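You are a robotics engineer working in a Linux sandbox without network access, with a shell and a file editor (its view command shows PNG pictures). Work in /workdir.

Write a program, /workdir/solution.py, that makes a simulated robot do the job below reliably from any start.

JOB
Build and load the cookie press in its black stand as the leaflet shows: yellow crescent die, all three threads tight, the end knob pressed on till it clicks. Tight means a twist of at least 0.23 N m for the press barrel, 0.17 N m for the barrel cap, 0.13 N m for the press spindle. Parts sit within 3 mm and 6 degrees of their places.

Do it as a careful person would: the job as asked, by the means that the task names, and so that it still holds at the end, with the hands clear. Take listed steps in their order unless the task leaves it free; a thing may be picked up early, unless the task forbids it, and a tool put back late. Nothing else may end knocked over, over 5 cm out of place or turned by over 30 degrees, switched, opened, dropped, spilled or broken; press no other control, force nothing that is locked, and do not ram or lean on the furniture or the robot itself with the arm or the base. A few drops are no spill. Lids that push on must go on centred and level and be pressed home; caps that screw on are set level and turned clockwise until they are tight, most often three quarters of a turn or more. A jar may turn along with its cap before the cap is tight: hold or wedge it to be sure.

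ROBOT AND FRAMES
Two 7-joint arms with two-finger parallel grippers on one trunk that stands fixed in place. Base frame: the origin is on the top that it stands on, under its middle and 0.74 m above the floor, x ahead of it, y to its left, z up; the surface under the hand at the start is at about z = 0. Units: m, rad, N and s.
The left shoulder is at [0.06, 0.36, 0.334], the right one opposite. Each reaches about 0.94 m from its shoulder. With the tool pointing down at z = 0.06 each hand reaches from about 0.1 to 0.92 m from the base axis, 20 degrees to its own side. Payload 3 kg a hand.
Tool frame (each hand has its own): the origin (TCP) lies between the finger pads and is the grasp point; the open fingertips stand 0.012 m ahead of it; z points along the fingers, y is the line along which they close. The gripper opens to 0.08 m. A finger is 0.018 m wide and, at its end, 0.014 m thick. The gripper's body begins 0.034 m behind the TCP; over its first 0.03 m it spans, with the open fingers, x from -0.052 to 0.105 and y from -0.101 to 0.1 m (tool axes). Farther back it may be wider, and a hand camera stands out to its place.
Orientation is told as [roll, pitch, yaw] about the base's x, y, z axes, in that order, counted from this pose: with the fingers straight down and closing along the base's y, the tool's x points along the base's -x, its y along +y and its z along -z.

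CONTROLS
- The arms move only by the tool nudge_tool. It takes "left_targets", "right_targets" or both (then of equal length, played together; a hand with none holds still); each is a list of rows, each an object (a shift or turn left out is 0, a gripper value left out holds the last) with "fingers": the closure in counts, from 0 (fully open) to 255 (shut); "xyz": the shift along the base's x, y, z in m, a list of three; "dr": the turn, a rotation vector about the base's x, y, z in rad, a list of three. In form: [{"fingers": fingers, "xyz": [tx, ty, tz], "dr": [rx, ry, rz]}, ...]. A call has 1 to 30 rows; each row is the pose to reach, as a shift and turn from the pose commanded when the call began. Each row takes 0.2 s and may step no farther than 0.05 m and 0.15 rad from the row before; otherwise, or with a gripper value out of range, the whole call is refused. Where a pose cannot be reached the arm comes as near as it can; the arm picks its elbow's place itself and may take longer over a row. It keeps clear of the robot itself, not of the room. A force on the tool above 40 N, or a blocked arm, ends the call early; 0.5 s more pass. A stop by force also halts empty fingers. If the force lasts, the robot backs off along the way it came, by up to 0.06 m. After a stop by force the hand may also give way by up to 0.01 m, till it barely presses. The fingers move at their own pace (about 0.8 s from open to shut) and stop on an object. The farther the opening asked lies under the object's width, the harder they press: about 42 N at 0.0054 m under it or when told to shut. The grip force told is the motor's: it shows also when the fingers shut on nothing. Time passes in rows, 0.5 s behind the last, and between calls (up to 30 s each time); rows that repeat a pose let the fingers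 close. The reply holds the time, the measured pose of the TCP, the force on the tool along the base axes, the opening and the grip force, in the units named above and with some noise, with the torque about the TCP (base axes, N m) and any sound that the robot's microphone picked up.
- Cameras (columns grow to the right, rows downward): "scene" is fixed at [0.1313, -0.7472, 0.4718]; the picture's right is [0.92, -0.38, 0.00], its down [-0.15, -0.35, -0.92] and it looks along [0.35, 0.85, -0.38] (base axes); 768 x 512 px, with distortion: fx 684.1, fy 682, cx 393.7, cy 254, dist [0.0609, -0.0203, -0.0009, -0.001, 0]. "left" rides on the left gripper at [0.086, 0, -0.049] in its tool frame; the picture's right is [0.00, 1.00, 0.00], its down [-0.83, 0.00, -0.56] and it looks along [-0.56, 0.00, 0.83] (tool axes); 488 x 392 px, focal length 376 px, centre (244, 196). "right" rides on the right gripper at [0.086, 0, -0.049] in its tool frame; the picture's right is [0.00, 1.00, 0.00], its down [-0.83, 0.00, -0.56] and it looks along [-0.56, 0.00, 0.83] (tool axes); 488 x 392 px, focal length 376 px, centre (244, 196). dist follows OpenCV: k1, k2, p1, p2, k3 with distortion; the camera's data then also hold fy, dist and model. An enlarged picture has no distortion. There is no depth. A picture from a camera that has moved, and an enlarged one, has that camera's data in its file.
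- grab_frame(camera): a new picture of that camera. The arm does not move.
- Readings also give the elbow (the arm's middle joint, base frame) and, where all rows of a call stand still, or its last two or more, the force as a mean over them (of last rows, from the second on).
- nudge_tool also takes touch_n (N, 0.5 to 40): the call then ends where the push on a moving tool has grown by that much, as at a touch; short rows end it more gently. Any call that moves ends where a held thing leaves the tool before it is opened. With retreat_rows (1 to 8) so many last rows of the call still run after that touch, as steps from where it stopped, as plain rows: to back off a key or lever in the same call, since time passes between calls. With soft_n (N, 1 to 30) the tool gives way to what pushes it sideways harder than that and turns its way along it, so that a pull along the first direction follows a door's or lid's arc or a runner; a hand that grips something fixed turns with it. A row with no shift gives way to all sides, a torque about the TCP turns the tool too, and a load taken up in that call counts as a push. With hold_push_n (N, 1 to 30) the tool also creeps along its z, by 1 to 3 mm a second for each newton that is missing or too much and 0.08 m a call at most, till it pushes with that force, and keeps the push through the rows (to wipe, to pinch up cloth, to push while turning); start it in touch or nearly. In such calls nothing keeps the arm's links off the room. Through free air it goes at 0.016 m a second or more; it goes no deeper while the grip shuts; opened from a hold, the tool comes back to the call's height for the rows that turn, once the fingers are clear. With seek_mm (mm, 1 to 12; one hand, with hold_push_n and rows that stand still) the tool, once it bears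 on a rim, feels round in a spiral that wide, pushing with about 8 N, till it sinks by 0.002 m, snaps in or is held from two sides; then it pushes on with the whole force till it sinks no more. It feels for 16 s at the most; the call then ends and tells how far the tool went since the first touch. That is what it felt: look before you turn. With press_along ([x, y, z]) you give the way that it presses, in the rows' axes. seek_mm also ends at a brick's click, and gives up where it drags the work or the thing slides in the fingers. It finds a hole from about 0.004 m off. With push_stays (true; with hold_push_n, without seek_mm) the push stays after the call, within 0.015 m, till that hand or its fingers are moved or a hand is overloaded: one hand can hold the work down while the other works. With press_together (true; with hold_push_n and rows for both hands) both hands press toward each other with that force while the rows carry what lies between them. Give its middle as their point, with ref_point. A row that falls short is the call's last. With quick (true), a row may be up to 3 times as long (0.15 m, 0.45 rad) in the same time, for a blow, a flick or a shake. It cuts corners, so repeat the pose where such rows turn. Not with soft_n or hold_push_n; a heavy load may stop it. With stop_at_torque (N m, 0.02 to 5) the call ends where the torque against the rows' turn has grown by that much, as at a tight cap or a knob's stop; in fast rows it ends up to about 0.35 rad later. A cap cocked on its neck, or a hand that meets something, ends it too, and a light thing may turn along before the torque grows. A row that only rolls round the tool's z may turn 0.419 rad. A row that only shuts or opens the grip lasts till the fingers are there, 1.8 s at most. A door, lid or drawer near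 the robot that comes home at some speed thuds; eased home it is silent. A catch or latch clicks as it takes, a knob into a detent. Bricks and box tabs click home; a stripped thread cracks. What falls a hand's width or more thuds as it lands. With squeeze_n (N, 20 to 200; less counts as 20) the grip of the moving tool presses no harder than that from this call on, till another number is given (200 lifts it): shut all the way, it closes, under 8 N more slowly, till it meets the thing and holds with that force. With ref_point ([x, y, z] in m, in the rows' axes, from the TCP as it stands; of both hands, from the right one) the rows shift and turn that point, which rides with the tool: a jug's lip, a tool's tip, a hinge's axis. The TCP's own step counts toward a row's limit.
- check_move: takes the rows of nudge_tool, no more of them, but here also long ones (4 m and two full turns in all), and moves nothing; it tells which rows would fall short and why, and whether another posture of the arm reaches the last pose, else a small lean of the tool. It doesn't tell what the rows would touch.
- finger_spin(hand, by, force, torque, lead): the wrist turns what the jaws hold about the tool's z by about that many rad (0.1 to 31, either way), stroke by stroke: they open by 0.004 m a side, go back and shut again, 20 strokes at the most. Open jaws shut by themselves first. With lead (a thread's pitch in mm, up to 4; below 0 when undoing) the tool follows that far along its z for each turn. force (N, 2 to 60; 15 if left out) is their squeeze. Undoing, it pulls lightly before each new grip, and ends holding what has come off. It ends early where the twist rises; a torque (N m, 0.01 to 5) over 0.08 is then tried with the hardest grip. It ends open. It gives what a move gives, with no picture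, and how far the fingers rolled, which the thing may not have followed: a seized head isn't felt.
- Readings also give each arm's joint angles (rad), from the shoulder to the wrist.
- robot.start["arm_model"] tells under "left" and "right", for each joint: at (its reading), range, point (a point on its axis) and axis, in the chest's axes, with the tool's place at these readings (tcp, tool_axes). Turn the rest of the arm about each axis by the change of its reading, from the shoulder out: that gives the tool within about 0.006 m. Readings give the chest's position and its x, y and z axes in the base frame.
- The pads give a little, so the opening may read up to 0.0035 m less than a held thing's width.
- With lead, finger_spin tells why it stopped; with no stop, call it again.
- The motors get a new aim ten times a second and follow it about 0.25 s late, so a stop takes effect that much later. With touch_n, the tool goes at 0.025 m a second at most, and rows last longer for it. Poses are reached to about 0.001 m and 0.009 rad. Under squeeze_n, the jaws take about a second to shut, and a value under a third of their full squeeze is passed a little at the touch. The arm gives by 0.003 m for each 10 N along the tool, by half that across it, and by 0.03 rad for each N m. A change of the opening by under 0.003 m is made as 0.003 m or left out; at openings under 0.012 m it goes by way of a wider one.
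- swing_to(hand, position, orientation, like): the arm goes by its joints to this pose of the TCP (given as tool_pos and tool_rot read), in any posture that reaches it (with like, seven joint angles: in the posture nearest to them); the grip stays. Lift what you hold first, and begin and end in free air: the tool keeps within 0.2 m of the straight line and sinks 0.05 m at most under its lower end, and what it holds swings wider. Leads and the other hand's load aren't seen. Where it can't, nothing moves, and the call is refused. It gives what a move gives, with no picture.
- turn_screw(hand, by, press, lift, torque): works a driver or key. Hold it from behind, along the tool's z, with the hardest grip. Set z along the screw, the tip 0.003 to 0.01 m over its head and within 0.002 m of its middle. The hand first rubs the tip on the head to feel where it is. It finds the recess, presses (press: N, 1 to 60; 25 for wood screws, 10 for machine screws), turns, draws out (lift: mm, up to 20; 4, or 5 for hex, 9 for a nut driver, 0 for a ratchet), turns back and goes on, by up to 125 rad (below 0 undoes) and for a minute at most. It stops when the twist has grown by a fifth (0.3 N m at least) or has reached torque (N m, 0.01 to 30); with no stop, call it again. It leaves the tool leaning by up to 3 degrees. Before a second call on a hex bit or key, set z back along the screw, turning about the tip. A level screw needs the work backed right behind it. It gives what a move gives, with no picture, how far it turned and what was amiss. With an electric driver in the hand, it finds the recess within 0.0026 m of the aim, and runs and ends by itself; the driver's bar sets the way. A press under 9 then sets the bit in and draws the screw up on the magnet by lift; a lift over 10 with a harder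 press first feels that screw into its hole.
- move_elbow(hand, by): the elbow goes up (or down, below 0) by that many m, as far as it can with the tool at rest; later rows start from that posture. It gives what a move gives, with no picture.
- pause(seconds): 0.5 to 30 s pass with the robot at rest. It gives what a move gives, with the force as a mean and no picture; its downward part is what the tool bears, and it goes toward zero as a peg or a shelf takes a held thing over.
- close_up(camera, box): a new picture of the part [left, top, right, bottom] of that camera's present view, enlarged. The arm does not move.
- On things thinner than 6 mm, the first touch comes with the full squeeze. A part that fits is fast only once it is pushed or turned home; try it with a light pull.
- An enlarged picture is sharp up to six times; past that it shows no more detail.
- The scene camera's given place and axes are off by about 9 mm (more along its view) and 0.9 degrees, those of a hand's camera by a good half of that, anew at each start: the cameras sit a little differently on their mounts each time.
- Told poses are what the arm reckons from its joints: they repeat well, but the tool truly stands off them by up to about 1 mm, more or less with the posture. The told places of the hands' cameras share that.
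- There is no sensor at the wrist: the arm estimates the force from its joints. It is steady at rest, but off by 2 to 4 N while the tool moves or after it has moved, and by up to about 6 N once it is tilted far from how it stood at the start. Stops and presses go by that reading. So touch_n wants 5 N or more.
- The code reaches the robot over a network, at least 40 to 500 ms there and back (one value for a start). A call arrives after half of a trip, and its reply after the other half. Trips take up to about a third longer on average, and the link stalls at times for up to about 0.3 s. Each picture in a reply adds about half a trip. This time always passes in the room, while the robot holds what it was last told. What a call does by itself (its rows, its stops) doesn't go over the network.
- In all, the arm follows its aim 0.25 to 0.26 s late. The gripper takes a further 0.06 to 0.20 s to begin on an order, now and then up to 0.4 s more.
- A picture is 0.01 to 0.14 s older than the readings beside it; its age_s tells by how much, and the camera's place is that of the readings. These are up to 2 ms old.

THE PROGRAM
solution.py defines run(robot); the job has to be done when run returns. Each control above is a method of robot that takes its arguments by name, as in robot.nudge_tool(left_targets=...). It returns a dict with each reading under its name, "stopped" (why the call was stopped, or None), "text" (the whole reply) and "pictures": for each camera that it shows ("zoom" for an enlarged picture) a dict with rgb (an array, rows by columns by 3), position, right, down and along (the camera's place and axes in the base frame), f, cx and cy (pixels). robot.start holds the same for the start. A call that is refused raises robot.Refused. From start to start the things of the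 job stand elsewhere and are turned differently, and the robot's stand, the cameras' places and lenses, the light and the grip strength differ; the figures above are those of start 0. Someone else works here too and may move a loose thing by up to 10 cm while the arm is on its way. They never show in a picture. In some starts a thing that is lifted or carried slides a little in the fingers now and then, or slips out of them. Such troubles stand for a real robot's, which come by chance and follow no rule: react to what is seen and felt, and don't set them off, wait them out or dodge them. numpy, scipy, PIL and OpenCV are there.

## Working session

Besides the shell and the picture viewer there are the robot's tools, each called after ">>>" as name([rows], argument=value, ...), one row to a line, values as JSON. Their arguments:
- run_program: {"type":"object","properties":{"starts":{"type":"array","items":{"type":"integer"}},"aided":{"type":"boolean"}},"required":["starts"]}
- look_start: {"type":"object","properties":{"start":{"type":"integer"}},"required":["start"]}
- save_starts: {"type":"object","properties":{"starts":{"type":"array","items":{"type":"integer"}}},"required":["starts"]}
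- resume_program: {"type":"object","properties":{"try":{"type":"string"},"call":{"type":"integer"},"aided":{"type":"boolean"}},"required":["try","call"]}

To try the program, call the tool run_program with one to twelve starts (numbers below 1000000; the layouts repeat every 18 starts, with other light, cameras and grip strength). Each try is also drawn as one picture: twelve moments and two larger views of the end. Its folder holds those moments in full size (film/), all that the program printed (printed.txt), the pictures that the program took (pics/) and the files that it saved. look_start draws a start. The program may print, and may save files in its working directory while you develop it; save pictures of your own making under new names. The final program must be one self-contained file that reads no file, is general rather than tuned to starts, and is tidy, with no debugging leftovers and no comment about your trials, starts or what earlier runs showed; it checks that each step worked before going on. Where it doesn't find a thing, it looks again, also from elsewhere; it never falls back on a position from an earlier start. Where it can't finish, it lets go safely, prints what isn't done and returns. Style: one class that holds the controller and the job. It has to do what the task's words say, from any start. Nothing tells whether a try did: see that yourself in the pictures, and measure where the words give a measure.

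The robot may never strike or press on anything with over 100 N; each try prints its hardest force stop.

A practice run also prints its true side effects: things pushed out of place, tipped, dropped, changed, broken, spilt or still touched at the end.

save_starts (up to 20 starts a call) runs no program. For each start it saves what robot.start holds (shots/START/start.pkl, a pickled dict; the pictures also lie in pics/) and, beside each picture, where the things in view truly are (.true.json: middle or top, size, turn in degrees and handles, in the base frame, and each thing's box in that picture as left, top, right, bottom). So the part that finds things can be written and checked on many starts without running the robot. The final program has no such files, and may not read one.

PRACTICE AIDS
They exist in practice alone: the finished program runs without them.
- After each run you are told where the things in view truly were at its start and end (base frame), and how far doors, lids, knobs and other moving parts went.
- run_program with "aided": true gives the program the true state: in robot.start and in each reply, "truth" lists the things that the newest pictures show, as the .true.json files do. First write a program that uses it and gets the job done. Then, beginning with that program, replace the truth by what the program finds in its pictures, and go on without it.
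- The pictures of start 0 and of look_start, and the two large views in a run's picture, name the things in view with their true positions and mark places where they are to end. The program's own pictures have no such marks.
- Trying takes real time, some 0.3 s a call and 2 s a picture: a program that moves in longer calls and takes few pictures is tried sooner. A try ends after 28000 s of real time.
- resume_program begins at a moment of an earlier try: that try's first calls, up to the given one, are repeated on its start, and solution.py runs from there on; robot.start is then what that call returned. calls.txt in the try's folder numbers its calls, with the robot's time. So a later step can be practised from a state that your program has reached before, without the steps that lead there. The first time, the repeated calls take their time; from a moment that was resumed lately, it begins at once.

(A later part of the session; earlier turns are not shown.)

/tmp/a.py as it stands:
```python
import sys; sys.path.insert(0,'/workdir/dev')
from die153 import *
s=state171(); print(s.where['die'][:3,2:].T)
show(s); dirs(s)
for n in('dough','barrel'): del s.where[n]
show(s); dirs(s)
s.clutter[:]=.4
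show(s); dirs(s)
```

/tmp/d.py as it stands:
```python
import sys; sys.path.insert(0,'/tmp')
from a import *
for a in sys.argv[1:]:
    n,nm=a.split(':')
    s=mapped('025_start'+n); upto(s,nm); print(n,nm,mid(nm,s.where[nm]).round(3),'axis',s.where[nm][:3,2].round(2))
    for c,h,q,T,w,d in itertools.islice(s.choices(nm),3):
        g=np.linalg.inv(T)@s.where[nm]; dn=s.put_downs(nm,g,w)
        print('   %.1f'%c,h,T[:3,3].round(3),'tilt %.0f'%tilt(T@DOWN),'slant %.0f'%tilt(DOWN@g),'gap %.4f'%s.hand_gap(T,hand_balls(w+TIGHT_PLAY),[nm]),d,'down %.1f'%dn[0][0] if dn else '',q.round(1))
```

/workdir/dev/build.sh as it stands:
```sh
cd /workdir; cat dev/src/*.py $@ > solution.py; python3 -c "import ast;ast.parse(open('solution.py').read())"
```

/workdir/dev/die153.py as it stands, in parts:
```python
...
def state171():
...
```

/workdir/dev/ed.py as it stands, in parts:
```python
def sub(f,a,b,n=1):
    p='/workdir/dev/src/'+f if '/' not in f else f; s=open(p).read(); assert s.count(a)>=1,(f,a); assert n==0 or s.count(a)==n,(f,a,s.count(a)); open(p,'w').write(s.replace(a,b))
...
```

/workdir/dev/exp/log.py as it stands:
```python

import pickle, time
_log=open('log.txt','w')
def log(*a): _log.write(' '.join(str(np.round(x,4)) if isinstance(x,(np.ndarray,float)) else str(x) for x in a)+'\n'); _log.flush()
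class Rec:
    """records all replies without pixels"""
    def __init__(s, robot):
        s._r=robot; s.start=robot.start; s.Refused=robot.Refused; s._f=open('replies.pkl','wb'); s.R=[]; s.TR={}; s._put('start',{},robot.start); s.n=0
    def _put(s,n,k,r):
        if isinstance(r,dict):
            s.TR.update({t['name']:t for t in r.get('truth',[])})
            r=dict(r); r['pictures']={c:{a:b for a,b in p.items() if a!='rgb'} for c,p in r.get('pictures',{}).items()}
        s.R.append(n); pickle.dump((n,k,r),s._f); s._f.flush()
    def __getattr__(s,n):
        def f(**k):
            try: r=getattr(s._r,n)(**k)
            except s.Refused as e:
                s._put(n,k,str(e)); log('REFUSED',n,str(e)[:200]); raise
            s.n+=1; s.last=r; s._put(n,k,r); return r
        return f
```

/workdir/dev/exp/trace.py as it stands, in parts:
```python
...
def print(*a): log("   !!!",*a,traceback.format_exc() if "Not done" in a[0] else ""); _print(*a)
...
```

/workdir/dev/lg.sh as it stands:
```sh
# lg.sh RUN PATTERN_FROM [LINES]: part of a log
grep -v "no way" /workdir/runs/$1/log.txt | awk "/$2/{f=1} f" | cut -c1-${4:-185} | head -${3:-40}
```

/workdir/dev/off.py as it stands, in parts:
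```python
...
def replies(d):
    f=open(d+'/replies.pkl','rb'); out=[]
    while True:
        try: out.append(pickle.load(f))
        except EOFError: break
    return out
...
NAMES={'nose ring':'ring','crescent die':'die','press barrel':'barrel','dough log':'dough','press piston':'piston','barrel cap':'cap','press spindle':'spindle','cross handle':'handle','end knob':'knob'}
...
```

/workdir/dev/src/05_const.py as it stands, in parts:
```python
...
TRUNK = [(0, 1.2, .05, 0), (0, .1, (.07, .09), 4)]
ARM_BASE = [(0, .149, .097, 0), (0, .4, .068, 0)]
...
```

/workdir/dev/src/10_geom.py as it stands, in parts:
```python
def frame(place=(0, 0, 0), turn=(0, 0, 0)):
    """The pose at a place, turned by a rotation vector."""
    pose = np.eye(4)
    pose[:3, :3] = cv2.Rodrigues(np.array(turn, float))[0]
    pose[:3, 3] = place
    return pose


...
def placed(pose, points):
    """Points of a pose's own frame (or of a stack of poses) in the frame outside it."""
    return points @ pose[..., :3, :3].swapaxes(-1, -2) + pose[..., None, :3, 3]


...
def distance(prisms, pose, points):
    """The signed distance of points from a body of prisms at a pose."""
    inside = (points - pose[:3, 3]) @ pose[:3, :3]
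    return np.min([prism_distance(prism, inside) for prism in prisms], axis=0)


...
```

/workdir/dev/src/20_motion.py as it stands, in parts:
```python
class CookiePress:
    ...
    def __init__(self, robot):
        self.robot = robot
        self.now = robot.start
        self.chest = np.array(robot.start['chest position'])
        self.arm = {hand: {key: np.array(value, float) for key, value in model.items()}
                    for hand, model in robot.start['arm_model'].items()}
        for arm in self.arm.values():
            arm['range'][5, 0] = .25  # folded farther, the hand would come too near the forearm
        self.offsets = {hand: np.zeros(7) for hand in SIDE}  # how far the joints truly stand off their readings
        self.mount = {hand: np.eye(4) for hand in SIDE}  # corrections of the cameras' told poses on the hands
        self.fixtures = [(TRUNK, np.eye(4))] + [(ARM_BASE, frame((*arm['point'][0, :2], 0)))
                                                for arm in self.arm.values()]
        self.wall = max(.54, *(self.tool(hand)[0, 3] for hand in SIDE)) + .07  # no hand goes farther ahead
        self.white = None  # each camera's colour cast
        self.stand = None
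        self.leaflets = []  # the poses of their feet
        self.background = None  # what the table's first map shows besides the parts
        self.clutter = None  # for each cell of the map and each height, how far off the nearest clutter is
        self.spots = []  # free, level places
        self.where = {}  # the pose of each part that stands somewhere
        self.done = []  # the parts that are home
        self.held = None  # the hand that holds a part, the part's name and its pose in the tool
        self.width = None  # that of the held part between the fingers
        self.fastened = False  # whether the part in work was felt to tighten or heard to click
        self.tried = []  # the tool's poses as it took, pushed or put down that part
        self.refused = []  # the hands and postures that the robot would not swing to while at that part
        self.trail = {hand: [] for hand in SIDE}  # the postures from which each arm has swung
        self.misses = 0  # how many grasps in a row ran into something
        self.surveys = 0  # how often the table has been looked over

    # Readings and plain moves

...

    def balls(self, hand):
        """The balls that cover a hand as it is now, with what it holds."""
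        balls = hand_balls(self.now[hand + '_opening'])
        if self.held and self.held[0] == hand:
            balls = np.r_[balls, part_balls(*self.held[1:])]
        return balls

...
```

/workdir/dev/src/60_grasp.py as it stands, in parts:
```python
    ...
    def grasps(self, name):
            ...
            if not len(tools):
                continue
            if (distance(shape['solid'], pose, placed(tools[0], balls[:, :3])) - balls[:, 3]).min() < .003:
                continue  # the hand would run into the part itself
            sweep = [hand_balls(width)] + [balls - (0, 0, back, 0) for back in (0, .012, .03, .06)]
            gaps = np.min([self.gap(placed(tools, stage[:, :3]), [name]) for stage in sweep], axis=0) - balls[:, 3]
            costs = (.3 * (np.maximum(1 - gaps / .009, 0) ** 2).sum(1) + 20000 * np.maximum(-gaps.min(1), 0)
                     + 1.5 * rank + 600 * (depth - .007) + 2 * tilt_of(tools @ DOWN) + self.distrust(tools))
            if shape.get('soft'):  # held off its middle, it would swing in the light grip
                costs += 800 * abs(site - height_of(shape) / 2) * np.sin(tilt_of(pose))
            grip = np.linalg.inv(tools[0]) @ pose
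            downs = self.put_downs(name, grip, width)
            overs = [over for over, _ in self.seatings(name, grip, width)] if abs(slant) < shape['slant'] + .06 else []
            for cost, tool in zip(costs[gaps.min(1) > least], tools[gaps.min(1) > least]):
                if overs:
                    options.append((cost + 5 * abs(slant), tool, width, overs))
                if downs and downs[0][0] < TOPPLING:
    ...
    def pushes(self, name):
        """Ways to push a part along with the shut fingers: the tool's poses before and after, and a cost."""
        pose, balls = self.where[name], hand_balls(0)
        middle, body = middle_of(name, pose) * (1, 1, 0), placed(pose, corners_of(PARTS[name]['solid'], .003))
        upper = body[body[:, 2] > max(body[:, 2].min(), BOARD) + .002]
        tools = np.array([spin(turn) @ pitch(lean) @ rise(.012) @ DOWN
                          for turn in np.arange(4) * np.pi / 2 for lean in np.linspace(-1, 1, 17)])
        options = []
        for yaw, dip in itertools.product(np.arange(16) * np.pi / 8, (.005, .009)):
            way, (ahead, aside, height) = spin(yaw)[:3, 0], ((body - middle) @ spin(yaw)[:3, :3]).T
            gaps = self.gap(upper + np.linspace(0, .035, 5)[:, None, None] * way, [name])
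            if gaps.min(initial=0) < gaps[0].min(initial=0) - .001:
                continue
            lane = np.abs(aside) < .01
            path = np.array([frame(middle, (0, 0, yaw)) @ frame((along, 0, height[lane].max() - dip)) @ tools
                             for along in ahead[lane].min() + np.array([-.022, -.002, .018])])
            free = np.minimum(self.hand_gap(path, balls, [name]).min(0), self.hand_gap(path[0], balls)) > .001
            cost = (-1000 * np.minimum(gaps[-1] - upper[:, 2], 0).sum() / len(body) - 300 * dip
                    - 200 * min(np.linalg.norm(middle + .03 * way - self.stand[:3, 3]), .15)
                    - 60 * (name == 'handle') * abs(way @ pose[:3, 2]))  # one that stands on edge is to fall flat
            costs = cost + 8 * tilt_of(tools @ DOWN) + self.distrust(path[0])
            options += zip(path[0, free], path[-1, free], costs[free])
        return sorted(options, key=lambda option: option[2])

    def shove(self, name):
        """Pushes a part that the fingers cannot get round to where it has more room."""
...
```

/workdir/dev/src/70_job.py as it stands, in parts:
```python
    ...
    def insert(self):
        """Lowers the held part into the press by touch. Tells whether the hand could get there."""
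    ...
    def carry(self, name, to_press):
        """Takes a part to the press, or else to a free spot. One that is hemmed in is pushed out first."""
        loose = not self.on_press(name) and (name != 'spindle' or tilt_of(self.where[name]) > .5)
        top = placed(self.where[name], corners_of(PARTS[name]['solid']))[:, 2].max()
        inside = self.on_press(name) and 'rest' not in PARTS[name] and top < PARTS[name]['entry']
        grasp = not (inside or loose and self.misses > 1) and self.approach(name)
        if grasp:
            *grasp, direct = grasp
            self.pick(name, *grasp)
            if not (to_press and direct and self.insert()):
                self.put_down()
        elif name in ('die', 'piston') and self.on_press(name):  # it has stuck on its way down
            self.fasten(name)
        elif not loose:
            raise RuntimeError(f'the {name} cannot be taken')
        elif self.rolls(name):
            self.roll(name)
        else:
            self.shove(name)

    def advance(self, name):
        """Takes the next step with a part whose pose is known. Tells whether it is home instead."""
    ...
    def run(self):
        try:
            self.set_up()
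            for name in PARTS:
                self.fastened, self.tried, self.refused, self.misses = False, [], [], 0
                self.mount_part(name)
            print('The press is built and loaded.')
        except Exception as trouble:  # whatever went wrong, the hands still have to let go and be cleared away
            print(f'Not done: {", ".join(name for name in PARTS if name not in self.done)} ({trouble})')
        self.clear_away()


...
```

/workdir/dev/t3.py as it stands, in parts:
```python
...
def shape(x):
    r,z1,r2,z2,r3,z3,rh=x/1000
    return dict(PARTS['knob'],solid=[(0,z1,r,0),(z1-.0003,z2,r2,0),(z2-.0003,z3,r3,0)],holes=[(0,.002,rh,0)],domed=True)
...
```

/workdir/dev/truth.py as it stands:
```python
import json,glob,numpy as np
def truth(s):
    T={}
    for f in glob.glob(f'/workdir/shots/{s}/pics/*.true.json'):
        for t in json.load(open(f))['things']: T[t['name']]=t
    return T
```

```bash
cd /workdir && cat dev/src/40_map.py | sed -n 60,184p; sed -n 1,61p dev/src/50_look.py
```

```text
        return np.dstack([edges.real, edges.imag, view['colours'], view['things']])

    def chart(self, views, boards):
        """The map's layers at each level: edges that face four ways, the colours, and things of any kind."""
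        heights = np.arange(0, .136, LEVEL)
        chart = np.empty((len(COLOURS) + 5, len(heights), *GRID), np.int8)
        for level, layer in enumerate(self.layers(views, map(self.features, views), heights)):
            glass = np.where(boards, layer[..., -3], layer[..., -2])  # pale over wood, cool over the table
            edges, colours, things = layer[..., :2], layer[..., 2:-1], layer[..., -1]
            chart[:, level] = np.moveaxis(np.int8(100 * np.dstack([edges, -edges, colours, glass, things])), 2, 0)
        return chart

    def match_map(self, name, chart, corner, size):
        """For each way in which a part may rest, its pose over a corner cell and its scores from there on."""
        for pose, sets in templates(name):
            for lift in (0, 3):
                shares = []
                for entries in sets:
                    total = np.zeros(size, np.int16)
                    for layer, level, x, y in (entries + (0, lift, *corner)).tolist():
                        total += chart[layer][level, x:x + size[0], y:y + size[1]]
                    shares.append(total / np.float32(100 * len(entries)))
                edges, inner, outer = shares
                scores = np.maximum(edges, 0) * (inner - 1.5 * outer)
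                yield frame(GRID_CORNER + (*(CELL * np.array(corner)), LEVEL * lift)) @ pose, scores

    def guesses(self, name, chart, wrong):
        """Poses of a part that fit the map well, with their scores: a few unlike ones at each of the best places."""
        border = 40
        best = functools.reduce(np.maximum, (scores for _, scores in self.match_map(
            name, chart, (border, border), np.array(GRID) - 2 * border)))
        places = GRID_CORNER[:2] + CELL * (np.moveaxis(np.indices(best.shape), 0, 2) + border)
        for place in wrong:
            best[np.linalg.norm(places - place[:2], axis=2) < .018] = 0
        found, enough = [], .5 * best.max()
        for _ in range(8):
            x, y = ndimage.maximum_position(best)
            if best[x, y] <= enough:
                break
            best[np.linalg.norm(places - places[x, y], axis=2) < .018] = 0
            near = [(scores.max(), frame((*np.multiply(ndimage.maximum_position(scores), CELL), 0)) @ pose)
                    for pose, scores in self.match_map(name, chart, (x + border - 5, y + border - 5), (11, 11))]
            unlike = []
            for score, pose in sorted(near, key=lambda guess: -guess[0]):
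                if score > enough and all(pose[:3, 2] @ other[:3, 2] < .8 for _, other in unlike):
                    unlike.append((score, pose))
            found += unlike[:6]
        return found

    def locate(self, name, views, chart, wrong=()):
        """The likeliest pose of a loose part in the views of a survey, leaving out some wrong places; or None."""
        best, enough = None, .005
        for score, guess in self.guesses(name, chart, [*wrong, *itertools.starmap(middle_of, self.where.items())]):
            seeing = [view for view in views
                      if (np.abs(self.project(view, middle_of(name, guess)) - VIEW / 2) < VIEW / 2).all()]
            if seeing:
                pose, found = self.fit(PARTS[name], guess, seeing, (.005, .004, .003, .002, .0015))
                taken = any(distance(PARTS[other]['solid'], there, middle_of(name, pose)) < .002
                            for other, there in self.where.items())
                score *= found.mean() - .2
                if score > enough and -.006 < underside_of(name, pose) < .03 and not taken:
                    best, enough = pose, score
        return best

    def map_clutter(self, views, boards):
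        """Maps the boards and whatever stands where all views show something else than ground, and the free spots."""
        parts = [(PARTS[name]['solid'], pose) for name, pose in self.where.items()] + [(STAND, self.stand)]
        things = [np.dstack([view['things'] & ~self.outline(view, parts, 3),
                             ndimage.binary_opening(~view['things'], iterations=2)]) for view in views]
        ground = [np.dstack([view['wood'], ~view['wood'] & ~view['things']]) for view in views]
        wood, table = np.moveaxis(next(self.layers(views, ground, [BOARD])), 2, 0)
        filled, solid = [], np.zeros(GRID, bool)
        for top, layer in zip(TOPS, self.layers(views, things, TOPS - .004)):
            denied = (layer[..., 1] > .05) & (top > .045)  # higher up, it takes but one view of bare ground behind
            seen = ndimage.binary_opening((layer[..., 0] > .62) & ~denied)
            solid = seen if top < .025 else seen & ndimage.binary_dilation(solid)
            filled.append(solid)
        filled[0] = filled[0] | boards
        filled = np.uint8(np.logical_or.accumulate(filled[::-1])[::-1])
        self.clutter = CELL * np.dstack([np.minimum(cv2.distanceTransform(1 - level, cv2.DIST_L2, 5), 200)
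                                         - cv2.distanceTransform(level, cv2.DIST_L2, 5) for level in filled])
        self.spots = []
        for height, share in ((BOARD, wood), (0, table)):
            level = cv2.distanceTransform(np.uint8(share > .62), cv2.DIST_L2, 5) > .04 / CELL
            self.spots += [GRID_CORNER + (*(cell * 8 * CELL), height) for cell in np.argwhere(level[::8, ::8])]

    def note_background(self, chart):
        """Keeps the edges and things of a map, but for those round the parts."""
        cells = GRID_CORNER[:2] + CELL * np.moveaxis(np.indices(GRID), 0, 2)
        self.background = chart[[0, 1, 2, 3, -1]]
        for name, pose in self.where.items():
            middle, corners = middle_of(name, pose)[:2], placed(pose, corners_of(PARTS[name]['solid']))[:, :2]
            radius = np.linalg.norm(corners - middle, axis=1).max() + .004
            self.background[..., np.linalg.norm(cells - middle, axis=2) < radius] = 0

    def changes(self, chart):
        """The map's layers, with the edges and things of the background toned down."""
        edges = [np.int8(np.clip(now - np.float32(.8) * old, -100, 100))
                 for now, old in zip(chart[:4], self.background)]
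        return [*edges, *chart[4:-1], np.maximum(chart[-1] - self.background[-1], 0)]

    def map_table(self, views, lost=None, wrong=(), moved=False):
        """Finds the loose parts, the larger ones first, and then maps the rest. Those not seen keep their places.

        A lost part isn't sought at the places known to be wrong; if it has moved, chiefly where something has changed.
        """
        printed = [([(.018, .31, (.001, .21), 4)], foot @ pitch(LEAFLET_LEAN)) for foot in self.leaflets]
        press = [(PARTS[name]['solid'], self.where[name]) for name in self.done]
        for view in views:
            view['clear'] &= ~self.outline(view, printed, 0) & ~self.outline(view, press, 2)
            self.sort_colours(view)
        boards = self.find_boards(views)
        chart = self.chart(views, boards)
        before, self.where = self.where, {name: self.where[name] for name in self.done}
        for name in ('ring', 'cap', 'die', 'dough', 'handle', 'piston', 'barrel', 'spindle', 'knob'):
            if name == lost:
                pose = self.locate(name, views, self.changes(chart) if moved else chart, wrong)
            else:
                pose = None if name in self.done else self.locate(name, views, chart)
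            if pose is not None:
                self.where[name] = pose
        if self.background is None:
            self.note_background(chart)
        self.where = before | self.where
        self.map_clutter(views, boards)

    # Looking for things

    def survey(self):
        """Pictures of the whole table from above; each survey takes them from other places."""
        shift = np.array([(0, 0, 0), (-.02, .04, .02), (0, -.04, .02)][self.surveys % 3])
        self.surveys += 1
        return [self.picture(hand) for hand, places in SURVEY.items() for *place, lean in places
                if self.reach([view_pose(place + shift, 0, lean, 0)], hands=[hand])]

    def look_round(self, target, size, count, lean, ranges, hands=tuple(SIDE), without=()):
        """Enlarged pictures of a place, each from another side: at about that lean, and the first range if possible."""
        aways, leans, yaws = np.reshape(np.meshgrid(ranges, lean * np.array([.3, .9, 1.45]),
                                                    np.arange(12) * np.pi / 6), (3, -1))
        goals = np.array([view_pose(target, *view) for view in zip(aways, leans, yaws)])
        sights = (placed(goals, LENS[None])[:, 0] - target) / aways[:, None]
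        cost = 3 * np.abs(leans - lean) + 5 * (aways != ranges[0])
        if self.surveys > 1:  # after each new survey, another side is favoured
            cost += 1.5 * np.cos(yaws - 2 * self.surveys)
        if self.clutter is not None:
            room = self.gap(target + sights[:, None] * np.arange(.035, .24, .005)[:, None], without).min(1)
            cost += np.clip(1000 * (.012 - room), 0, 16)
        views = []
        for _ in range(count):
            choice = self.reach(goals, cost, hands)
            if choice:
                views.append(self.picture(choice[0], target, size))
                cost = cost + 10 * np.maximum(1 - np.linalg.norm(sights - sights[choice[1]], axis=1) / lean / 1.6, 0)
        return views

    def calibrate(self, views):
        """Finds the stand in a survey, and looks at it from all round to learn how the joints and cameras sit."""
        stand = self.find_stand(views)
        for hand, (count, ranges) in itertools.product(SIDE, ((3, (.39, .34)), (4, (.26, .3)))):
            views = views + self.look_round(stand, .14, count, .3, ranges, [hand])
        self.stand = self.fit_arms(views, stand)

    def set_up(self):
        """Finds the stand, calibrates the cameras and maps the table."""
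        for hand in SIDE:
            tool = self.tool(hand)
            self.glide(hand, rise(max(.4 - tool[2, 3], 0)) @ tool, step=.04)
        for _ in range(3):
            views = self.survey()
            self.calibrate(views)
            if self.stand is not None:
                break
        else:
            raise RuntimeError('the stand was not found')
        self.fixtures.append((STAND, self.stand))
        self.balance(views)
        self.leaflets = self.find_leaflets(views)
        self.fixtures += [(LEAFLET, foot @ pitch(LEAFLET_LEAN) @ frame((.086, 0, 0))) for foot in self.leaflets]
        self.wall = max((foot[0, 3] + .19 for foot in self.leaflets), default=self.wall)
        self.map_table(views)
        while len(self.where) < len(PARTS) and self.surveys < 3:
            self.map_table(self.survey())
        spindle = self.where.get('spindle')
        if spindle is not None and tilt_of(spindle) < .2:
            self.fixtures.append((HOLDER, frame((*spindle[:2, 3], BOARD))))
```

```bash
cd /workdir && cat dev/ed.py | head -20; cat > /tmp/e.py <<'E'
import sys; sys.path.insert(0,'/workdir/dev')
from ed import *
sub('20_motion.py','''        self.fixtures = [(TRUNK, np.eye(4))] + [(ARM_BASE, frame((*arm['point'][0, :2], 0)))
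                                                for arm in self.arm.values()]
''','''        self.body = [(TRUNK, np.eye(4))] + [(ARM_BASE, frame((*arm['point'][0, :2], 0))) for arm in self.arm.values()]
        self.fixtures = list(self.body)
''')
sub('20_motion.py','''        self.surveys = 0  # how often the table has been looked over
''','''        self.surveys = 0  # how often the table has been looked over
        self.fresh_map = False  # whether that was done while at the part in work
''')
sub('20_motion.py','''    def balls(self, hand):
''','''    def body_gap(self, points):
        """How far points are from the trunk and the bases of the arms."""
        return np.min([distance(prisms, pose, points) for prisms, pose in self.body], axis=0)

    def balls(self, hand):
''')
sub('50_look.py','''        self.surveys += 1
''','''        self.surveys, self.fresh_map = self.surveys + 1, True
''')
sub('60_grasp.py','''            if shape.get('soft'):  # held off its middle''','''            room = (self.body_gap(placed(tools, balls[:, :3])) - balls[:, 3]).min(1)
            costs += 20000 * np.maximum(.005 - room, 0)  # the robot stops a hand that comes nearer to its body
            if shape.get('soft'):  # held off its middle''')
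sub('60_grasp.py','''            if gaps.min(initial=0) < gaps[0].min(initial=0) - .001:
                continue
''','''            before, after = self.body_gap(middle + np.outer((0, .03), way))
            if gaps.min(initial=0) < gaps[0].min(initial=0) - .001 or after < min(before - .002, .06):
                continue  # it would run into something, or end where the robot's body leaves a hand no room
''')
sub('70_job.py','''        else:
            self.shove(name)
''','''        elif self.fresh_map:
            self.shove(name)
        else:  # what hems it in may have been moved since the table was mapped
            del self.where[name]
''')
sub('70_job.py','''self.fastened, self.tried, self.refused, self.misses = False, [], [], 0''','''self.fastened, self.fresh_map, self.tried, self.refused, self.misses = False, False, [], [], 0''')
E
python /tmp/e.py; diff -r dev/src dev/old/src_038 | wc -l; python dev/die153.py; python /tmp/a.py; grep -c shove runs/03[3-9]*/log.txt runs/04*/log.txt | grep -v ":0"
```

```text
def sub(f,a,b,n=1):
    p='/workdir/dev/src/'+f if '/' not in f else f; s=open(p).read(); assert s.count(a)>=1,(f,a); assert n==0 or s.count(a)==n,(f,a,s.count(a)); open(p,'w').write(s.replace(a,b))
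def method(f,name,text):
    """replaces (or with text='' removes) a method"""
    import re
    p='/workdir/dev/src/'+f; s=open(p).read(); m=re.search(r'^    def %s\(.*?(?=^    def |^    # |^def |\Z)'%name,s,re.S|re.M); assert m,name
    tail='' if m.end()==len(s) else '\n\n' if s[m.end():].startswith('def ') else '\n'
    open(p,'w').write(s[:m.start()]+(text.strip('\n')+'\n'+tail if text else '')+s[m.end():])
42
{'dough': [0.264, 0.305, 0.033], 'die': [0.203, 0.32, 0.017], 'barrel': [0.297, 0.382, 0.034]}
options 12 [(67, 10, True), (74, 20, True), (81, 10, False), (87, 20, False), (104, 10, True), (119, 10, False), (156, 10, True), (170, 10, False)]
  68.5 right tilt 10 yaw 135 True base 0.0018
  75.0 right tilt 20 yaw 150 True base 0.0123
  83.0 right tilt 10 yaw 135 False base 0.0018
  88.8 right tilt 20 yaw 150 False base 0.0123
  105.8 right tilt 10 yaw 135 True base 0.0015
  120.3 right tilt 10 yaw 135 False base 0.0015
in the way barrel
options 29 [(4, 20, True), (11, 20, True), (18, 20, False), (19, 20, True), (25, 20, False), (33, 20, False), (38, 20, True), (52, 20, False)]
  5.9 right tilt 20 yaw 135 True base 0.0129
  12.5 right tilt 20 yaw 135 True base 0.0136
  19.7 right tilt 20 yaw 135 False base 0.0129
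  20.1 right tilt 20 yaw 180 True base 0.0123
  26.4 right tilt 20 yaw 135 False base 0.0136
  33.9 right tilt 20 yaw 180 False base 0.0123
in the way None
pushes 0 []
options 52 [(3, 20, True), (4, 20, True), (5, 20, True), (17, 20, False), (18, 20, False), (19, 30, False), (19, 20, False), (19, 30, False)]
  5.1 right tilt 20 yaw 135 True base 0.0129
  6.0 right tilt 20 yaw 180 True base 0.0123
  6.0 right tilt 20 yaw 135 True base 0.0136
  18.9 right tilt 20 yaw 135 False base 0.0129
  19.8 right tilt 20 yaw 180 False base 0.0123
  19.9 right tilt 20 yaw 135 False base 0.0136
{'dough': [0.247, 0.29, 0.034], 'die': [0.182, 0.297, 0.019], 'barrel': [0.169, 0.023, 0.027]}
options 14 [(70, 20, True), (79, 20, True), (81, 30, False), (81, 30, False), (84, 20, False), (93, 20, False), (94, 20, True), (108, 20, False)]
  72.3 right tilt 20 yaw 120 True base 0.0028
  81.3 right tilt 20 yaw 135 True base 0.0013
  85.0 right tilt 30 yaw 120 False base 0.0128
  85.5 right tilt 30 yaw 120 False base 0.0116
  86.1 right tilt 20 yaw 120 False base 0.0028
  95.1 right tilt 20 yaw 135 False base 0.0013
  96.5 right tilt 20 yaw 135 True base 0.0005
  110.3 right tilt 20 yaw 135 False base 0.0005
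  129.6 right tilt 20 yaw 120 True base 0.0021
  143.4 right tilt 20 yaw 120 False base 0.0021
  147.1 right tilt 20 yaw 150 True base 0.0006
  160.9 right tilt 20 yaw 150 False base 0.0006
pushes 0 []
[[ 0.0183 -0.3011  0.9534]
 [ 0.1957  0.3379  0.0146]]
options 0 []
pushes 0 {}
options 0 []
pushes 0 {}
options 79 [(5, 23, True), (5, 35, True), (5, 32, True), (8, 26, True), (10, 35, True), (12, 30, True), (18, 23, False), (19, 35, False)]
  5.7 right tilt 23 yaw -156 True base 0.0131
  9.2 right tilt 32 yaw 161 True base 0.0111
  10.1 right tilt 26 yaw -170 True base 0.0119
  10.1 right tilt 35 yaw 145 True base 0.0120
  14.9 right tilt 30 yaw 175 True base 0.0110
  15.8 right tilt 35 yaw 145 True base 0.0110
pushes 36 {(0.015, 0.037): -29.7, (0.0, -0.04): -29.7, (0.0, 0.04): -29.6, (0.015, -0.037): -27.7, (0.028, 0.028): -26.5}
runs/037_start118/log.txt:1
runs/041_start153/log.txt:5
runs/041_start171/log.txt:5
```

```bash
cd /workdir && cat > /tmp/b.py <<'E'
import sys; sys.path.insert(0,'/workdir/dev')
from die153 import *
s=state171()
for L in range(18):
    t=truth(L); out=[]
    for full,n in NAMES.items():
        if full in t:
            g=s.body_gap(np.array([t[full]['centre']]))[0]
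            if g<.1: out.append((n,round(float(g),3)))
    print(L,out)
E
python /tmp/b.py; bash dev/lg.sh 037_start118 "study knob" 40 150
```

```text
0 []
1 []
2 [('die', 0.098)]
3 []
4 [('piston', 0.092)]
5 []
6 []
7 []
8 [('die', 0.061), ('handle', 0.07)]
9 [('die', 0.049), ('piston', 0.091)]
10 [('die', 0.091), ('dough', 0.099), ('knob', 0.071)]
11 [('die', 0.084), ('knob', 0.081)]
12 [('die', 0.091), ('handle', 0.098)]
13 [('die', 0.077)]
14 [('die', 0.061)]
15 [('die', 0.084)]
16 [('die', 0.098)]
17 []
 718 1854 study knob mid [ 0.0733 -0.1603  0.01  ] t83.2 y90.0 true [0.073, -0.161, 0.01] t88 y88.0 share 0.76 (6s)
 721 1874 approach left tool [0.0813 -0.1618 0.0180 t35.8 y-165.9] grip [8.4 0.0 16.6 | -43.9 0.0 -63.6] direct True (6s)
   !!! Trying again: the left hand did not get to its place: it fell short 
 743 1918 study knob mid [ 0.0735 -0.1603  0.0097] t86.4 y92.8 true [0.073, -0.161, 0.01] t88 y88.0 share 0.81 (8s)
 747 1937 study handle mid [0.2305 0.0301 0.199 ] t0.5 y118.7 true [0.23, 0.03, 0.198] t0 y119.0 share 0.55 (19s)
 748 1973 approach left tool [0.0805 -0.1600 0.0184 t26.4 y-177.2] grip [9.5 0.0 15.0 | -49.6 -0.0 -90.1] direct True (7s)
 758 1985 pick open 0.0187 force 28.6 grip [9.2 0.0 15.0 | -49.7 -0.0 -90.1] 
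   !!! Trying again: the left arm was stopped on its way: stopped (left hand): the held thing left the tool; the commanded pose is now the measured on
 790 2030 map_table 12 views; missing []; leaflets ['[0.3560 0.0300 0.0000 t0.0 y-5.0]', '[0.4340 0.7200 0.0000 t0.0 y0.0]'] (15s)
 796 2056 study knob mid [ 0.1624 -0.1257  0.0178] t87.1 y-50.4 true [0.162, -0.126, 0.018] t88 y134.0 share 0.75 (5s)
 804 2077 study handle mid [0.2304 0.0305 0.1979] t0.7 y118.8 true [0.23, 0.03, 0.198] t0 y119.0 share 0.58 (19s)
 811 2126 approach left tool [0.1612 -0.1268 0.0247 t7.1 y39.6] grip [8.9 -0.0 8.6 | -56.4 0.0 -89.9] direct True (9s)
 824 2141 pick open 0.0191 force 28.0 grip [9.2 0.0 8.9 | -56.4 0.0 -89.9] 
 833 2154 check_grip [10.1 0.0 10.1 | -56.4 -0.0 -89.9] mid [0.2296 0.0302 0.2338] true [0.229, 0.03, 0.234] t0 y-175.0 share 0.66 
 835 2158 glide left goal [0.2375 0.0348 0.2102 t80.0 y30.9] at [0.2374 0.0344 0.2187 t80.3 y30.9] touch F[1.5, -1.2, 5.6] 
 837 2162 call heard: snap / stops so far: 10, the hardest at 52 N 
 837 2162 press {} at [0.2378 0.0342 0.2162 t80.4 y30.7] heard: snap / stops so far: 10, the hardest at 52 N 
 843 2173 study knob mid [0.2304 0.0304 0.2139] t1.2 y0.0 true [0.23, 0.03, 0.214] t0 y-175.0 share 0.77 (4s)
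   !!! The press is built and loaded. 
```

```bash
cd /workdir && awk 'length>120{print FILENAME": "FNR}' dev/src/*.py; cat dev/exp/cases.py | head -30; bash dev/build.sh dev/exp/log.py dev/exp/trace.py dev/exp/cases.py
```

```text
import copy
_cases=open('cases.pkl','wb'); _count=[0]
_pic3=CookiePress.picture
def _pic4(s,*a):
    v=_pic3(s,*a); v['index']=_count[0]; _count[0]+=1; s._last=v; return v
CookiePress.picture=_pic4
def _case(s,kind,name,views,**k):
    pickle.dump(dict(k,kind=kind,name=name,call=len(s.robot.R)-1,truth=s.robot.TR.get(_N[name]),views=[{a:v[a] for a in('hand','told','lens','index')} for v in views],
        state={a:getattr(s,a) for a in('mount','offsets','stand','where','done','held','width','fixtures','leaflets','white')}),_cases); _cases.flush()
_bf=CookiePress.best_fit
def _bf2(s,name,poses,views,*a):
    _case(s,'study',name,views); return _bf(s,name,poses,views,*a)
CookiePress.best_fit=_bf2
_fit3=CookiePress.fit
def _fit4(s,shape,pose,views,reaches,*a):
    import sys
    who=sys._getframe(1).f_code.co_name
    if who in('pick','last_look') and getattr(s,'_seen',None) is not views[0]:
        s._seen=views[0]; _case(s,'last',[n for n in PARTS if PARTS[n] is shape][0],views)
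    return _fit3(s,shape,pose,views,reaches,*a)
CookiePress.fit=_fit4
_cg=CookiePress.check_grip
def _cg2(s,*a):
    h=s.held; r=_cg(s,*a); _case(s,'grip',h[1],[s._last],before=h); return r
CookiePress.check_grip=_cg2
```

>>> run_program(starts=[153,171,117,152], aided=true)

```text
start 153: the program ran to its end; ended at 1460 s after 616 calls; force stops 0; side effects: none; picture: runs/042_start153/film.png
truly, at the start (base frame, m): nose ring middle [0.318, 0.217, 0.018], turned 77.0 degrees; crescent die middle [0.201, 0.321, 0.018], turned -93.0 degrees; dough log middle [0.263, 0.306, 0.034], turned -111.0 degrees; press piston middle [0.22, -0.261, 0.028], turned -126.0 degrees; cross handle middle [0.222, -0.084, 0.015], turned -37.0 degrees; press barrel middle [0.275, 0.38, 0.033], turned 98.0 degrees; barrel cap middle [0.344, -0.052, 0.023], turned 55.0 degrees; press spindle middle [0.284, -0.252, 0.063], turned -111.0 degrees; end knob middle [0.268, -0.189, 0.017], turned -49.0 degrees; cookie press leaflet middle [0.529, 0.043, 0.133], turned -86.0 degrees; spindle board middle [0.276, -0.159, 0.019], turned -111.0 degrees; thumb nut middle [0.41, 0.47, 0.008], turned -90.0 degrees; upper bearing block middle [0.343, 0.505, 0.019], turned -90.0 degrees; die board middle [0.246, 0.319, 0.008], turned -93.0 degrees; middle bearing block middle [0.275, 0.505, 0.021], turned -90.0 degrees; star die middle [0.205, 0.406, 0.018], turned -93.0 degrees
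truly, at the end (base frame, m): nose ring middle [0.28, 0.08, 0.016], turned -148.0 degrees; crescent die middle [0.28, 0.08, 0.011], turned -28.0 degrees; dough log middle [0.282, 0.08, 0.039], turned -139.0 degrees; press piston middle [0.28, 0.08, 0.085], turned -99.0 degrees; cross handle middle [0.28, 0.08, 0.198], turned 32.0 degrees; press barrel middle [0.28, 0.08, 0.06], turned -75.0 degrees; barrel cap middle [0.28, 0.08, 0.112], turned 55.0 degrees; press spindle middle [0.28, 0.08, 0.16], turned 151.0 degrees; end knob middle [0.28, 0.08, 0.214], turned 11.0 degrees; dough roller leaflet middle [0.584, 0.77, 0.133], turned -90.0 degrees; bridge bar middle [0.417, 0.77, 0.006], turned -90.0 degrees; dough chute middle [0.42, 0.96, 0.017], turned -90.0 degrees
Trying again: the barrel is no longer where it was
The press is built and loaded.

start 171: the program ran to its end; ended at 711 s after 313 calls; force stops 1, the hardest at 40 N; side effects: none; picture: runs/042_start171/film.png
truly, at the start (base frame, m): nose ring middle [0.318, 0.217, 0.018], turned 77.0 degrees; crescent die middle [0.201, 0.321, 0.018], turned -93.0 degrees; dough log middle [0.263, 0.306, 0.034], turned -111.0 degrees; press piston middle [0.22, -0.261, 0.028], turned -126.0 degrees; cross handle middle [0.222, -0.084, 0.015], turned -37.0 degrees; press barrel middle [0.275, 0.38, 0.033], turned 98.0 degrees; barrel cap middle [0.344, -0.052, 0.023], turned 55.0 degrees; press spindle middle [0.284, -0.252, 0.063], turned -111.0 degrees; end knob middle [0.268, -0.189, 0.017], turned -49.0 degrees; cookie press leaflet middle [0.529, 0.043, 0.133], turned -86.0 degrees; thumb nut middle [0.41, 0.47, 0.008], turned -90.0 degrees; spindle board middle [0.276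, -0.159, 0.019], turned -111.0 degrees; upper bearing block middle [0.343, 0.505, 0.019], turned -90.0 degrees; dough chute middle [0.42, 0.58, 0.017], turned -90.0 degrees
truly, at the end (base frame, m): nose ring middle [0.28, 0.081, 0.016], turned -150.0 degrees; crescent die middle [0.196, 0.327, 0.016], turned -98.0 degrees; dough log middle [0.257, 0.327, 0.034], turned -101.0 degrees; press piston middle [0.22, -0.261, 0.028], turned -126.0 degrees; cross handle middle [0.222, -0.084, 0.015], turned -37.0 degrees; press barrel middle [0.257, 0.421, 0.033], turned 28.0 degrees; barrel cap middle [0.344, -0.052, 0.023], turned 55.0 degrees; press spindle middle [0.284, -0.252, 0.063], turned -111.0 degrees; end knob middle [0.268, -0.189, 0.017], turned -49.0 degrees; dough roller leaflet middle [0.584, 0.77, 0.133], turned -90.0 degrees; bridge bar middle [0.417, 0.77, 0.006], turned -90.0 degrees; dough chute middle [0.42, 0.96, 0.017], turned -90.0 degrees
Trying again: the die cannot be reached
Trying again: the die cannot be reached
Trying again: the die cannot be reached
Trying again: the die cannot be reached
Trying again: the die cannot be reached
Trying again: the die cannot be reached
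Trying again: the die cannot be reached
Trying again: the die cannot be reached
Trying again: the die cannot be reached
Trying again: the die cannot be reached
Trying again: the die cannot be reached
Trying again: the die cannot be reached
Trying again: the die cannot be reached
Trying again: the die cannot be reached
Trying again: the die cannot be reached
Trying again: the die cannot be reached
Trying again: the die cannot be reached
Trying again: the die cannot be reached
Trying again: the die cannot be reached
Not done: die, barrel, dough, piston, cap, spindle, handle, knob (the die could not be fitted)

start 117: the program ran to its end; ended at 1440 s after 504 calls; force stops 0; side effects: none; picture: runs/042_start117/film.png
truly, at the start (base frame, m): nose ring middle [0.318, 0.217, 0.018], turned 77.0 degrees; crescent die middle [0.201, 0.321, 0.018], turned -93.0 degrees; dough log middle [0.263, 0.306, 0.034], turned -111.0 degrees; press piston middle [0.22, -0.261, 0.028], turned -126.0 degrees; cross handle middle [0.222, -0.084, 0.015], turned -37.0 degrees; press barrel middle [0.275, 0.38, 0.033], turned 98.0 degrees; barrel cap middle [0.344, -0.052, 0.023], turned 55.0 degrees; press spindle middle [0.284, -0.252, 0.063], turned -111.0 degrees; end knob middle [0.268, -0.189, 0.017], turned -49.0 degrees; thumb nut middle [0.41, 0.47, 0.008], turned -90.0 degrees; dough chute middle [0.42, 0.58, 0.017], turned -90.0 degrees; upper bearing block middle [0.343, 0.505, 0.019], turned -90.0 degrees; cookie press leaflet middle [0.529, 0.043, 0.133], turned -86.0 degrees; upper bearing block middle [0.343, 0.575, 0.019], turned -90.0 degrees; middle bearing block middle [0.275, 0.505, 0.021], turned -90.0 degrees; middle bearing block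 middle [0.275, 0.575, 0.021], turned -90.0 degrees
truly, at the end (base frame, m): nose ring middle [0.28, 0.08, 0.016], turned 91.0 degrees; crescent die middle [0.281, 0.08, 0.011], turned -44.0 degrees; dough log middle [0.282, 0.08, 0.039], turned -153.0 degrees; cross handle middle [0.28, 0.08, 0.198], turned -38.0 degrees; press barrel middle [0.28, 0.08, 0.06], turned 128.0 degrees; barrel cap middle [0.28, 0.08, 0.111], turned 45.0 degrees; press spindle middle [0.28, 0.08, 0.16], turned 141.0 degrees; end knob middle [0.28, 0.08, 0.214], turned 11.0 degrees; dough roller leaflet middle [0.584, 0.77, 0.133], turned -90.0 degrees; bridge bar middle [0.417, 0.77, 0.006], turned -90.0 degrees; dough chute middle [0.42, 0.96, 0.017], turned -90.0 degrees
The press is built and loaded.

start 152: the program ran to its end; ended at 1588 s after 620 calls; force stops 0; side effects: none; picture: runs/042_start152/film.png
truly, at the start (base frame, m): nose ring middle [0.335, 0.198, 0.016], turned 44.0 degrees; crescent die middle [0.198, 0.284, 0.018], turned -92.0 degrees; dough log middle [0.323, 0.294, 0.034], turned -171.0 degrees; press piston middle [0.251, -0.178, 0.028], turned -19.0 degrees; cross handle middle [0.193, -0.259, 0.015], turned 157.0 degrees; press barrel middle [0.325, 0.373, 0.031], turned -138.0 degrees; barrel cap middle [0.27, -0.074, 0.023], turned -148.0 degrees; press spindle middle [0.282, -0.278, 0.063], turned -91.0 degrees; end knob middle [0.323, -0.296, 0.017], turned 44.0 degrees; cookie press leaflet middle [0.544, 0.091, 0.133], turned -96.0 degrees; thumb nut middle [0.41, 0.42, 0.008], turned -90.0 degrees; spindle board middle [0.244, -0.192, 0.019], turned -91.0 degrees; upper bearing block middle [0.343, 0.455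, 0.019], turned -90.0 degrees
truly, at the end (base frame, m): nose ring middle [0.28, 0.03, 0.016], turned 152.0 degrees; dough log middle [0.279, 0.031, 0.039], turned 162.0 degrees; press piston middle [0.279, 0.03, 0.085], turned -8.0 degrees; cross handle middle [0.28, 0.03, 0.198], turned 107.0 degrees; press barrel middle [0.28, 0.03, 0.06], turned -46.0 degrees; barrel cap middle [0.28, 0.03, 0.112], turned -148.0 degrees; press spindle middle [0.28, 0.03, 0.16], turned -135.0 degrees; end knob middle [0.28, 0.03, 0.214], turned 37.0 degrees; dough roller leaflet middle [0.584, 0.72, 0.133], turned -90.0 degrees; bridge bar middle [0.417, 0.72, 0.006], turned -90.0 degrees
Trying again: the barrel did not come up with the hand
Trying again: the cap did not come up with the hand
The press is built and loaded.
```

```bash
cd /workdir && cp dev/old/solution_038.py solution.py && bash dev/lg.sh 042_start171 "study ring" 32 210; python - <<'E'
import sys; sys.path.insert(0,'/workdir/dev')
from off import *
R=replies('/workdir/runs/042_start171')
for i,(n,k,r) in enumerate(R):
    if not isinstance(r,str) and r.get('stopped') and 'touch' not in r['stopped']: print(i,n,{a:b for a,b in k.items() if 'targets' not in a},r['stopped'][:200])
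E
```

```text
  76  156 study ring mid [0.317  0.2169 0.0177] t0.0 y17.3 true [0.318, 0.217, 0.018] t0 y77.0 share 0.71 (9s)
  78  170 approach right tool [0.3170 0.2169 0.0288 t0.0 y167.3] grip [0.0 -0.0 21.0 | 0.0 0.0 -30.0] direct True 
  79  171 glide right goal [0.3170 0.2169 0.0788 t0.0 y167.3] at [0.3174 0.2176 0.0792 t0.3 y167.1]  F[1.6, 1.8, 2.0] 
  81  173 glide right goal [0.3168 0.2173 0.0537 t0.0 y167.4] at [0.3167 0.2172 0.0532 t0.3 y167.6]  F[0.4, 0.6, 1.4] 
  87  182 pick open 0.0559 force 29.5 grip [-0.0 0.0 21.2 | 0.4 -0.0 -29.8] 
  90  188 glide right goal [0.2795 0.0805 0.0452 t0.4 y-59.7] at [0.2794 0.0796 0.0446 t0.2 y-59.7]  F[0.6, -0.6, 0.1] 
  91  189 glide right goal [0.2795 0.0805 0.0452 t0.4 y-59.7] at [0.2796 0.0810 0.0457 t0.5 y-59.7]  F[0.7, 0.0, 0.3] 
  93  190 check_grip [-0.3 0.0 21.1 | 0.7 0.0 -29.7] mid [0.2797 0.0811 0.0345] true [0.279, 0.083, 0.038] t1 y-151.0 share 0.41 
  94  191 glide right goal [0.2795 0.0804 0.0391 t0.7 y-59.6] at [0.2789 0.0804 0.0390 t0.7 y-59.7]  F[1.4, -0.2, 0.0] 
  95  193 glide right goal [0.2795 0.0804 0.0191 t0.7 y-59.6] at [0.2794 0.0808 0.0317 t0.7 y-59.7] touch F[1.1, -0.1, 2.5] 
  96  196 press {'seek_mm': 4} at [0.2806 0.0784 0.0262 t0.4 y-59.0] the right tool went since the first touch: [0.0011, -0.0019, -0.005] / stops so far: 1, the hardest at 40 N / stopped in row 10 (right hand):
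 103  208 study ring mid [0.2794 0.081  0.0162] t1.2 y149.9 true [0.28, 0.081, 0.016] t0 y-150.0 share 0.68 (9s)
 109  231 study die mid [0.195  0.3276 0.0157] t15.4 y-65.4 true [0.196, 0.327, 0.016] t16 y-98.0 share 0.76 (3s)
 109  231 approach none 
 136  269 map_table 12 views; missing []; leaflets ['[0.4300 0.0360 0.0000 t0.0 y4.0]', '[0.4900 0.7720 0.0000 t0.0 y0.0]'] (18s)
 146  310 study die mid [0.1951 0.3277 0.0153] t15.3 y-48.6 true [0.196, 0.327, 0.016] t16 y-98.0 share 0.77 
 146  310 approach none 
   !!! Trying again: the die cannot be reached 
 155  335 study die mid [0.1951 0.3277 0.0154] t15.4 y-82.7 true [0.196, 0.327, 0.016] t16 y-98.0 share 0.78 
 155  335 approach none 
   !!! Trying again: the die cannot be reached 
 164  356 study die mid [0.1952 0.3277 0.0154] t15.5 y-82.7 true [0.196, 0.327, 0.016] t16 y-98.0 share 0.78 
 164  356 approach none 
   !!! Trying again: the die cannot be reached 
 173  378 study die mid [0.1951 0.3276 0.0155] t15.5 y0.1 true [0.196, 0.327, 0.016] t16 y-98.0 share 0.78 
 173  378 approach none 
   !!! Trying again: the die cannot be reached 
 182  399 study die mid [0.1951 0.3276 0.0155] t15.4 y-48.4 true [0.196, 0.327, 0.016] t16 y-98.0 share 0.78 
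 182  399 approach none 
   !!! Trying again: the die cannot be reached 
 191  420 study die mid [0.1951 0.3276 0.0153] t15.2 y-100.6 true [0.196, 0.327, 0.016] t16 y-98.0 share 0.76 
 191  420 approach none 
84 nudge_tool {'squeeze_n': 30} stopped in row 3 (right hand): the force on the tool passed its limit at 40 N (the readings are from after the stop); the commanded pose is now the measured one
95 nudge_tool {'touch_n': 6} stopped in row 5 (right hand): the force on the tool changed by as much as was asked; the commanded pose now lies on the row's line, as far along as the tool got
96 nudge_tool {'hold_push_n': 10, 'press_along': [0, 0, -1], 'seek_mm': 4} stopped in row 10 (right hand): it sank and bears again, or is held from two sides; the commanded pose is now the measured one
```

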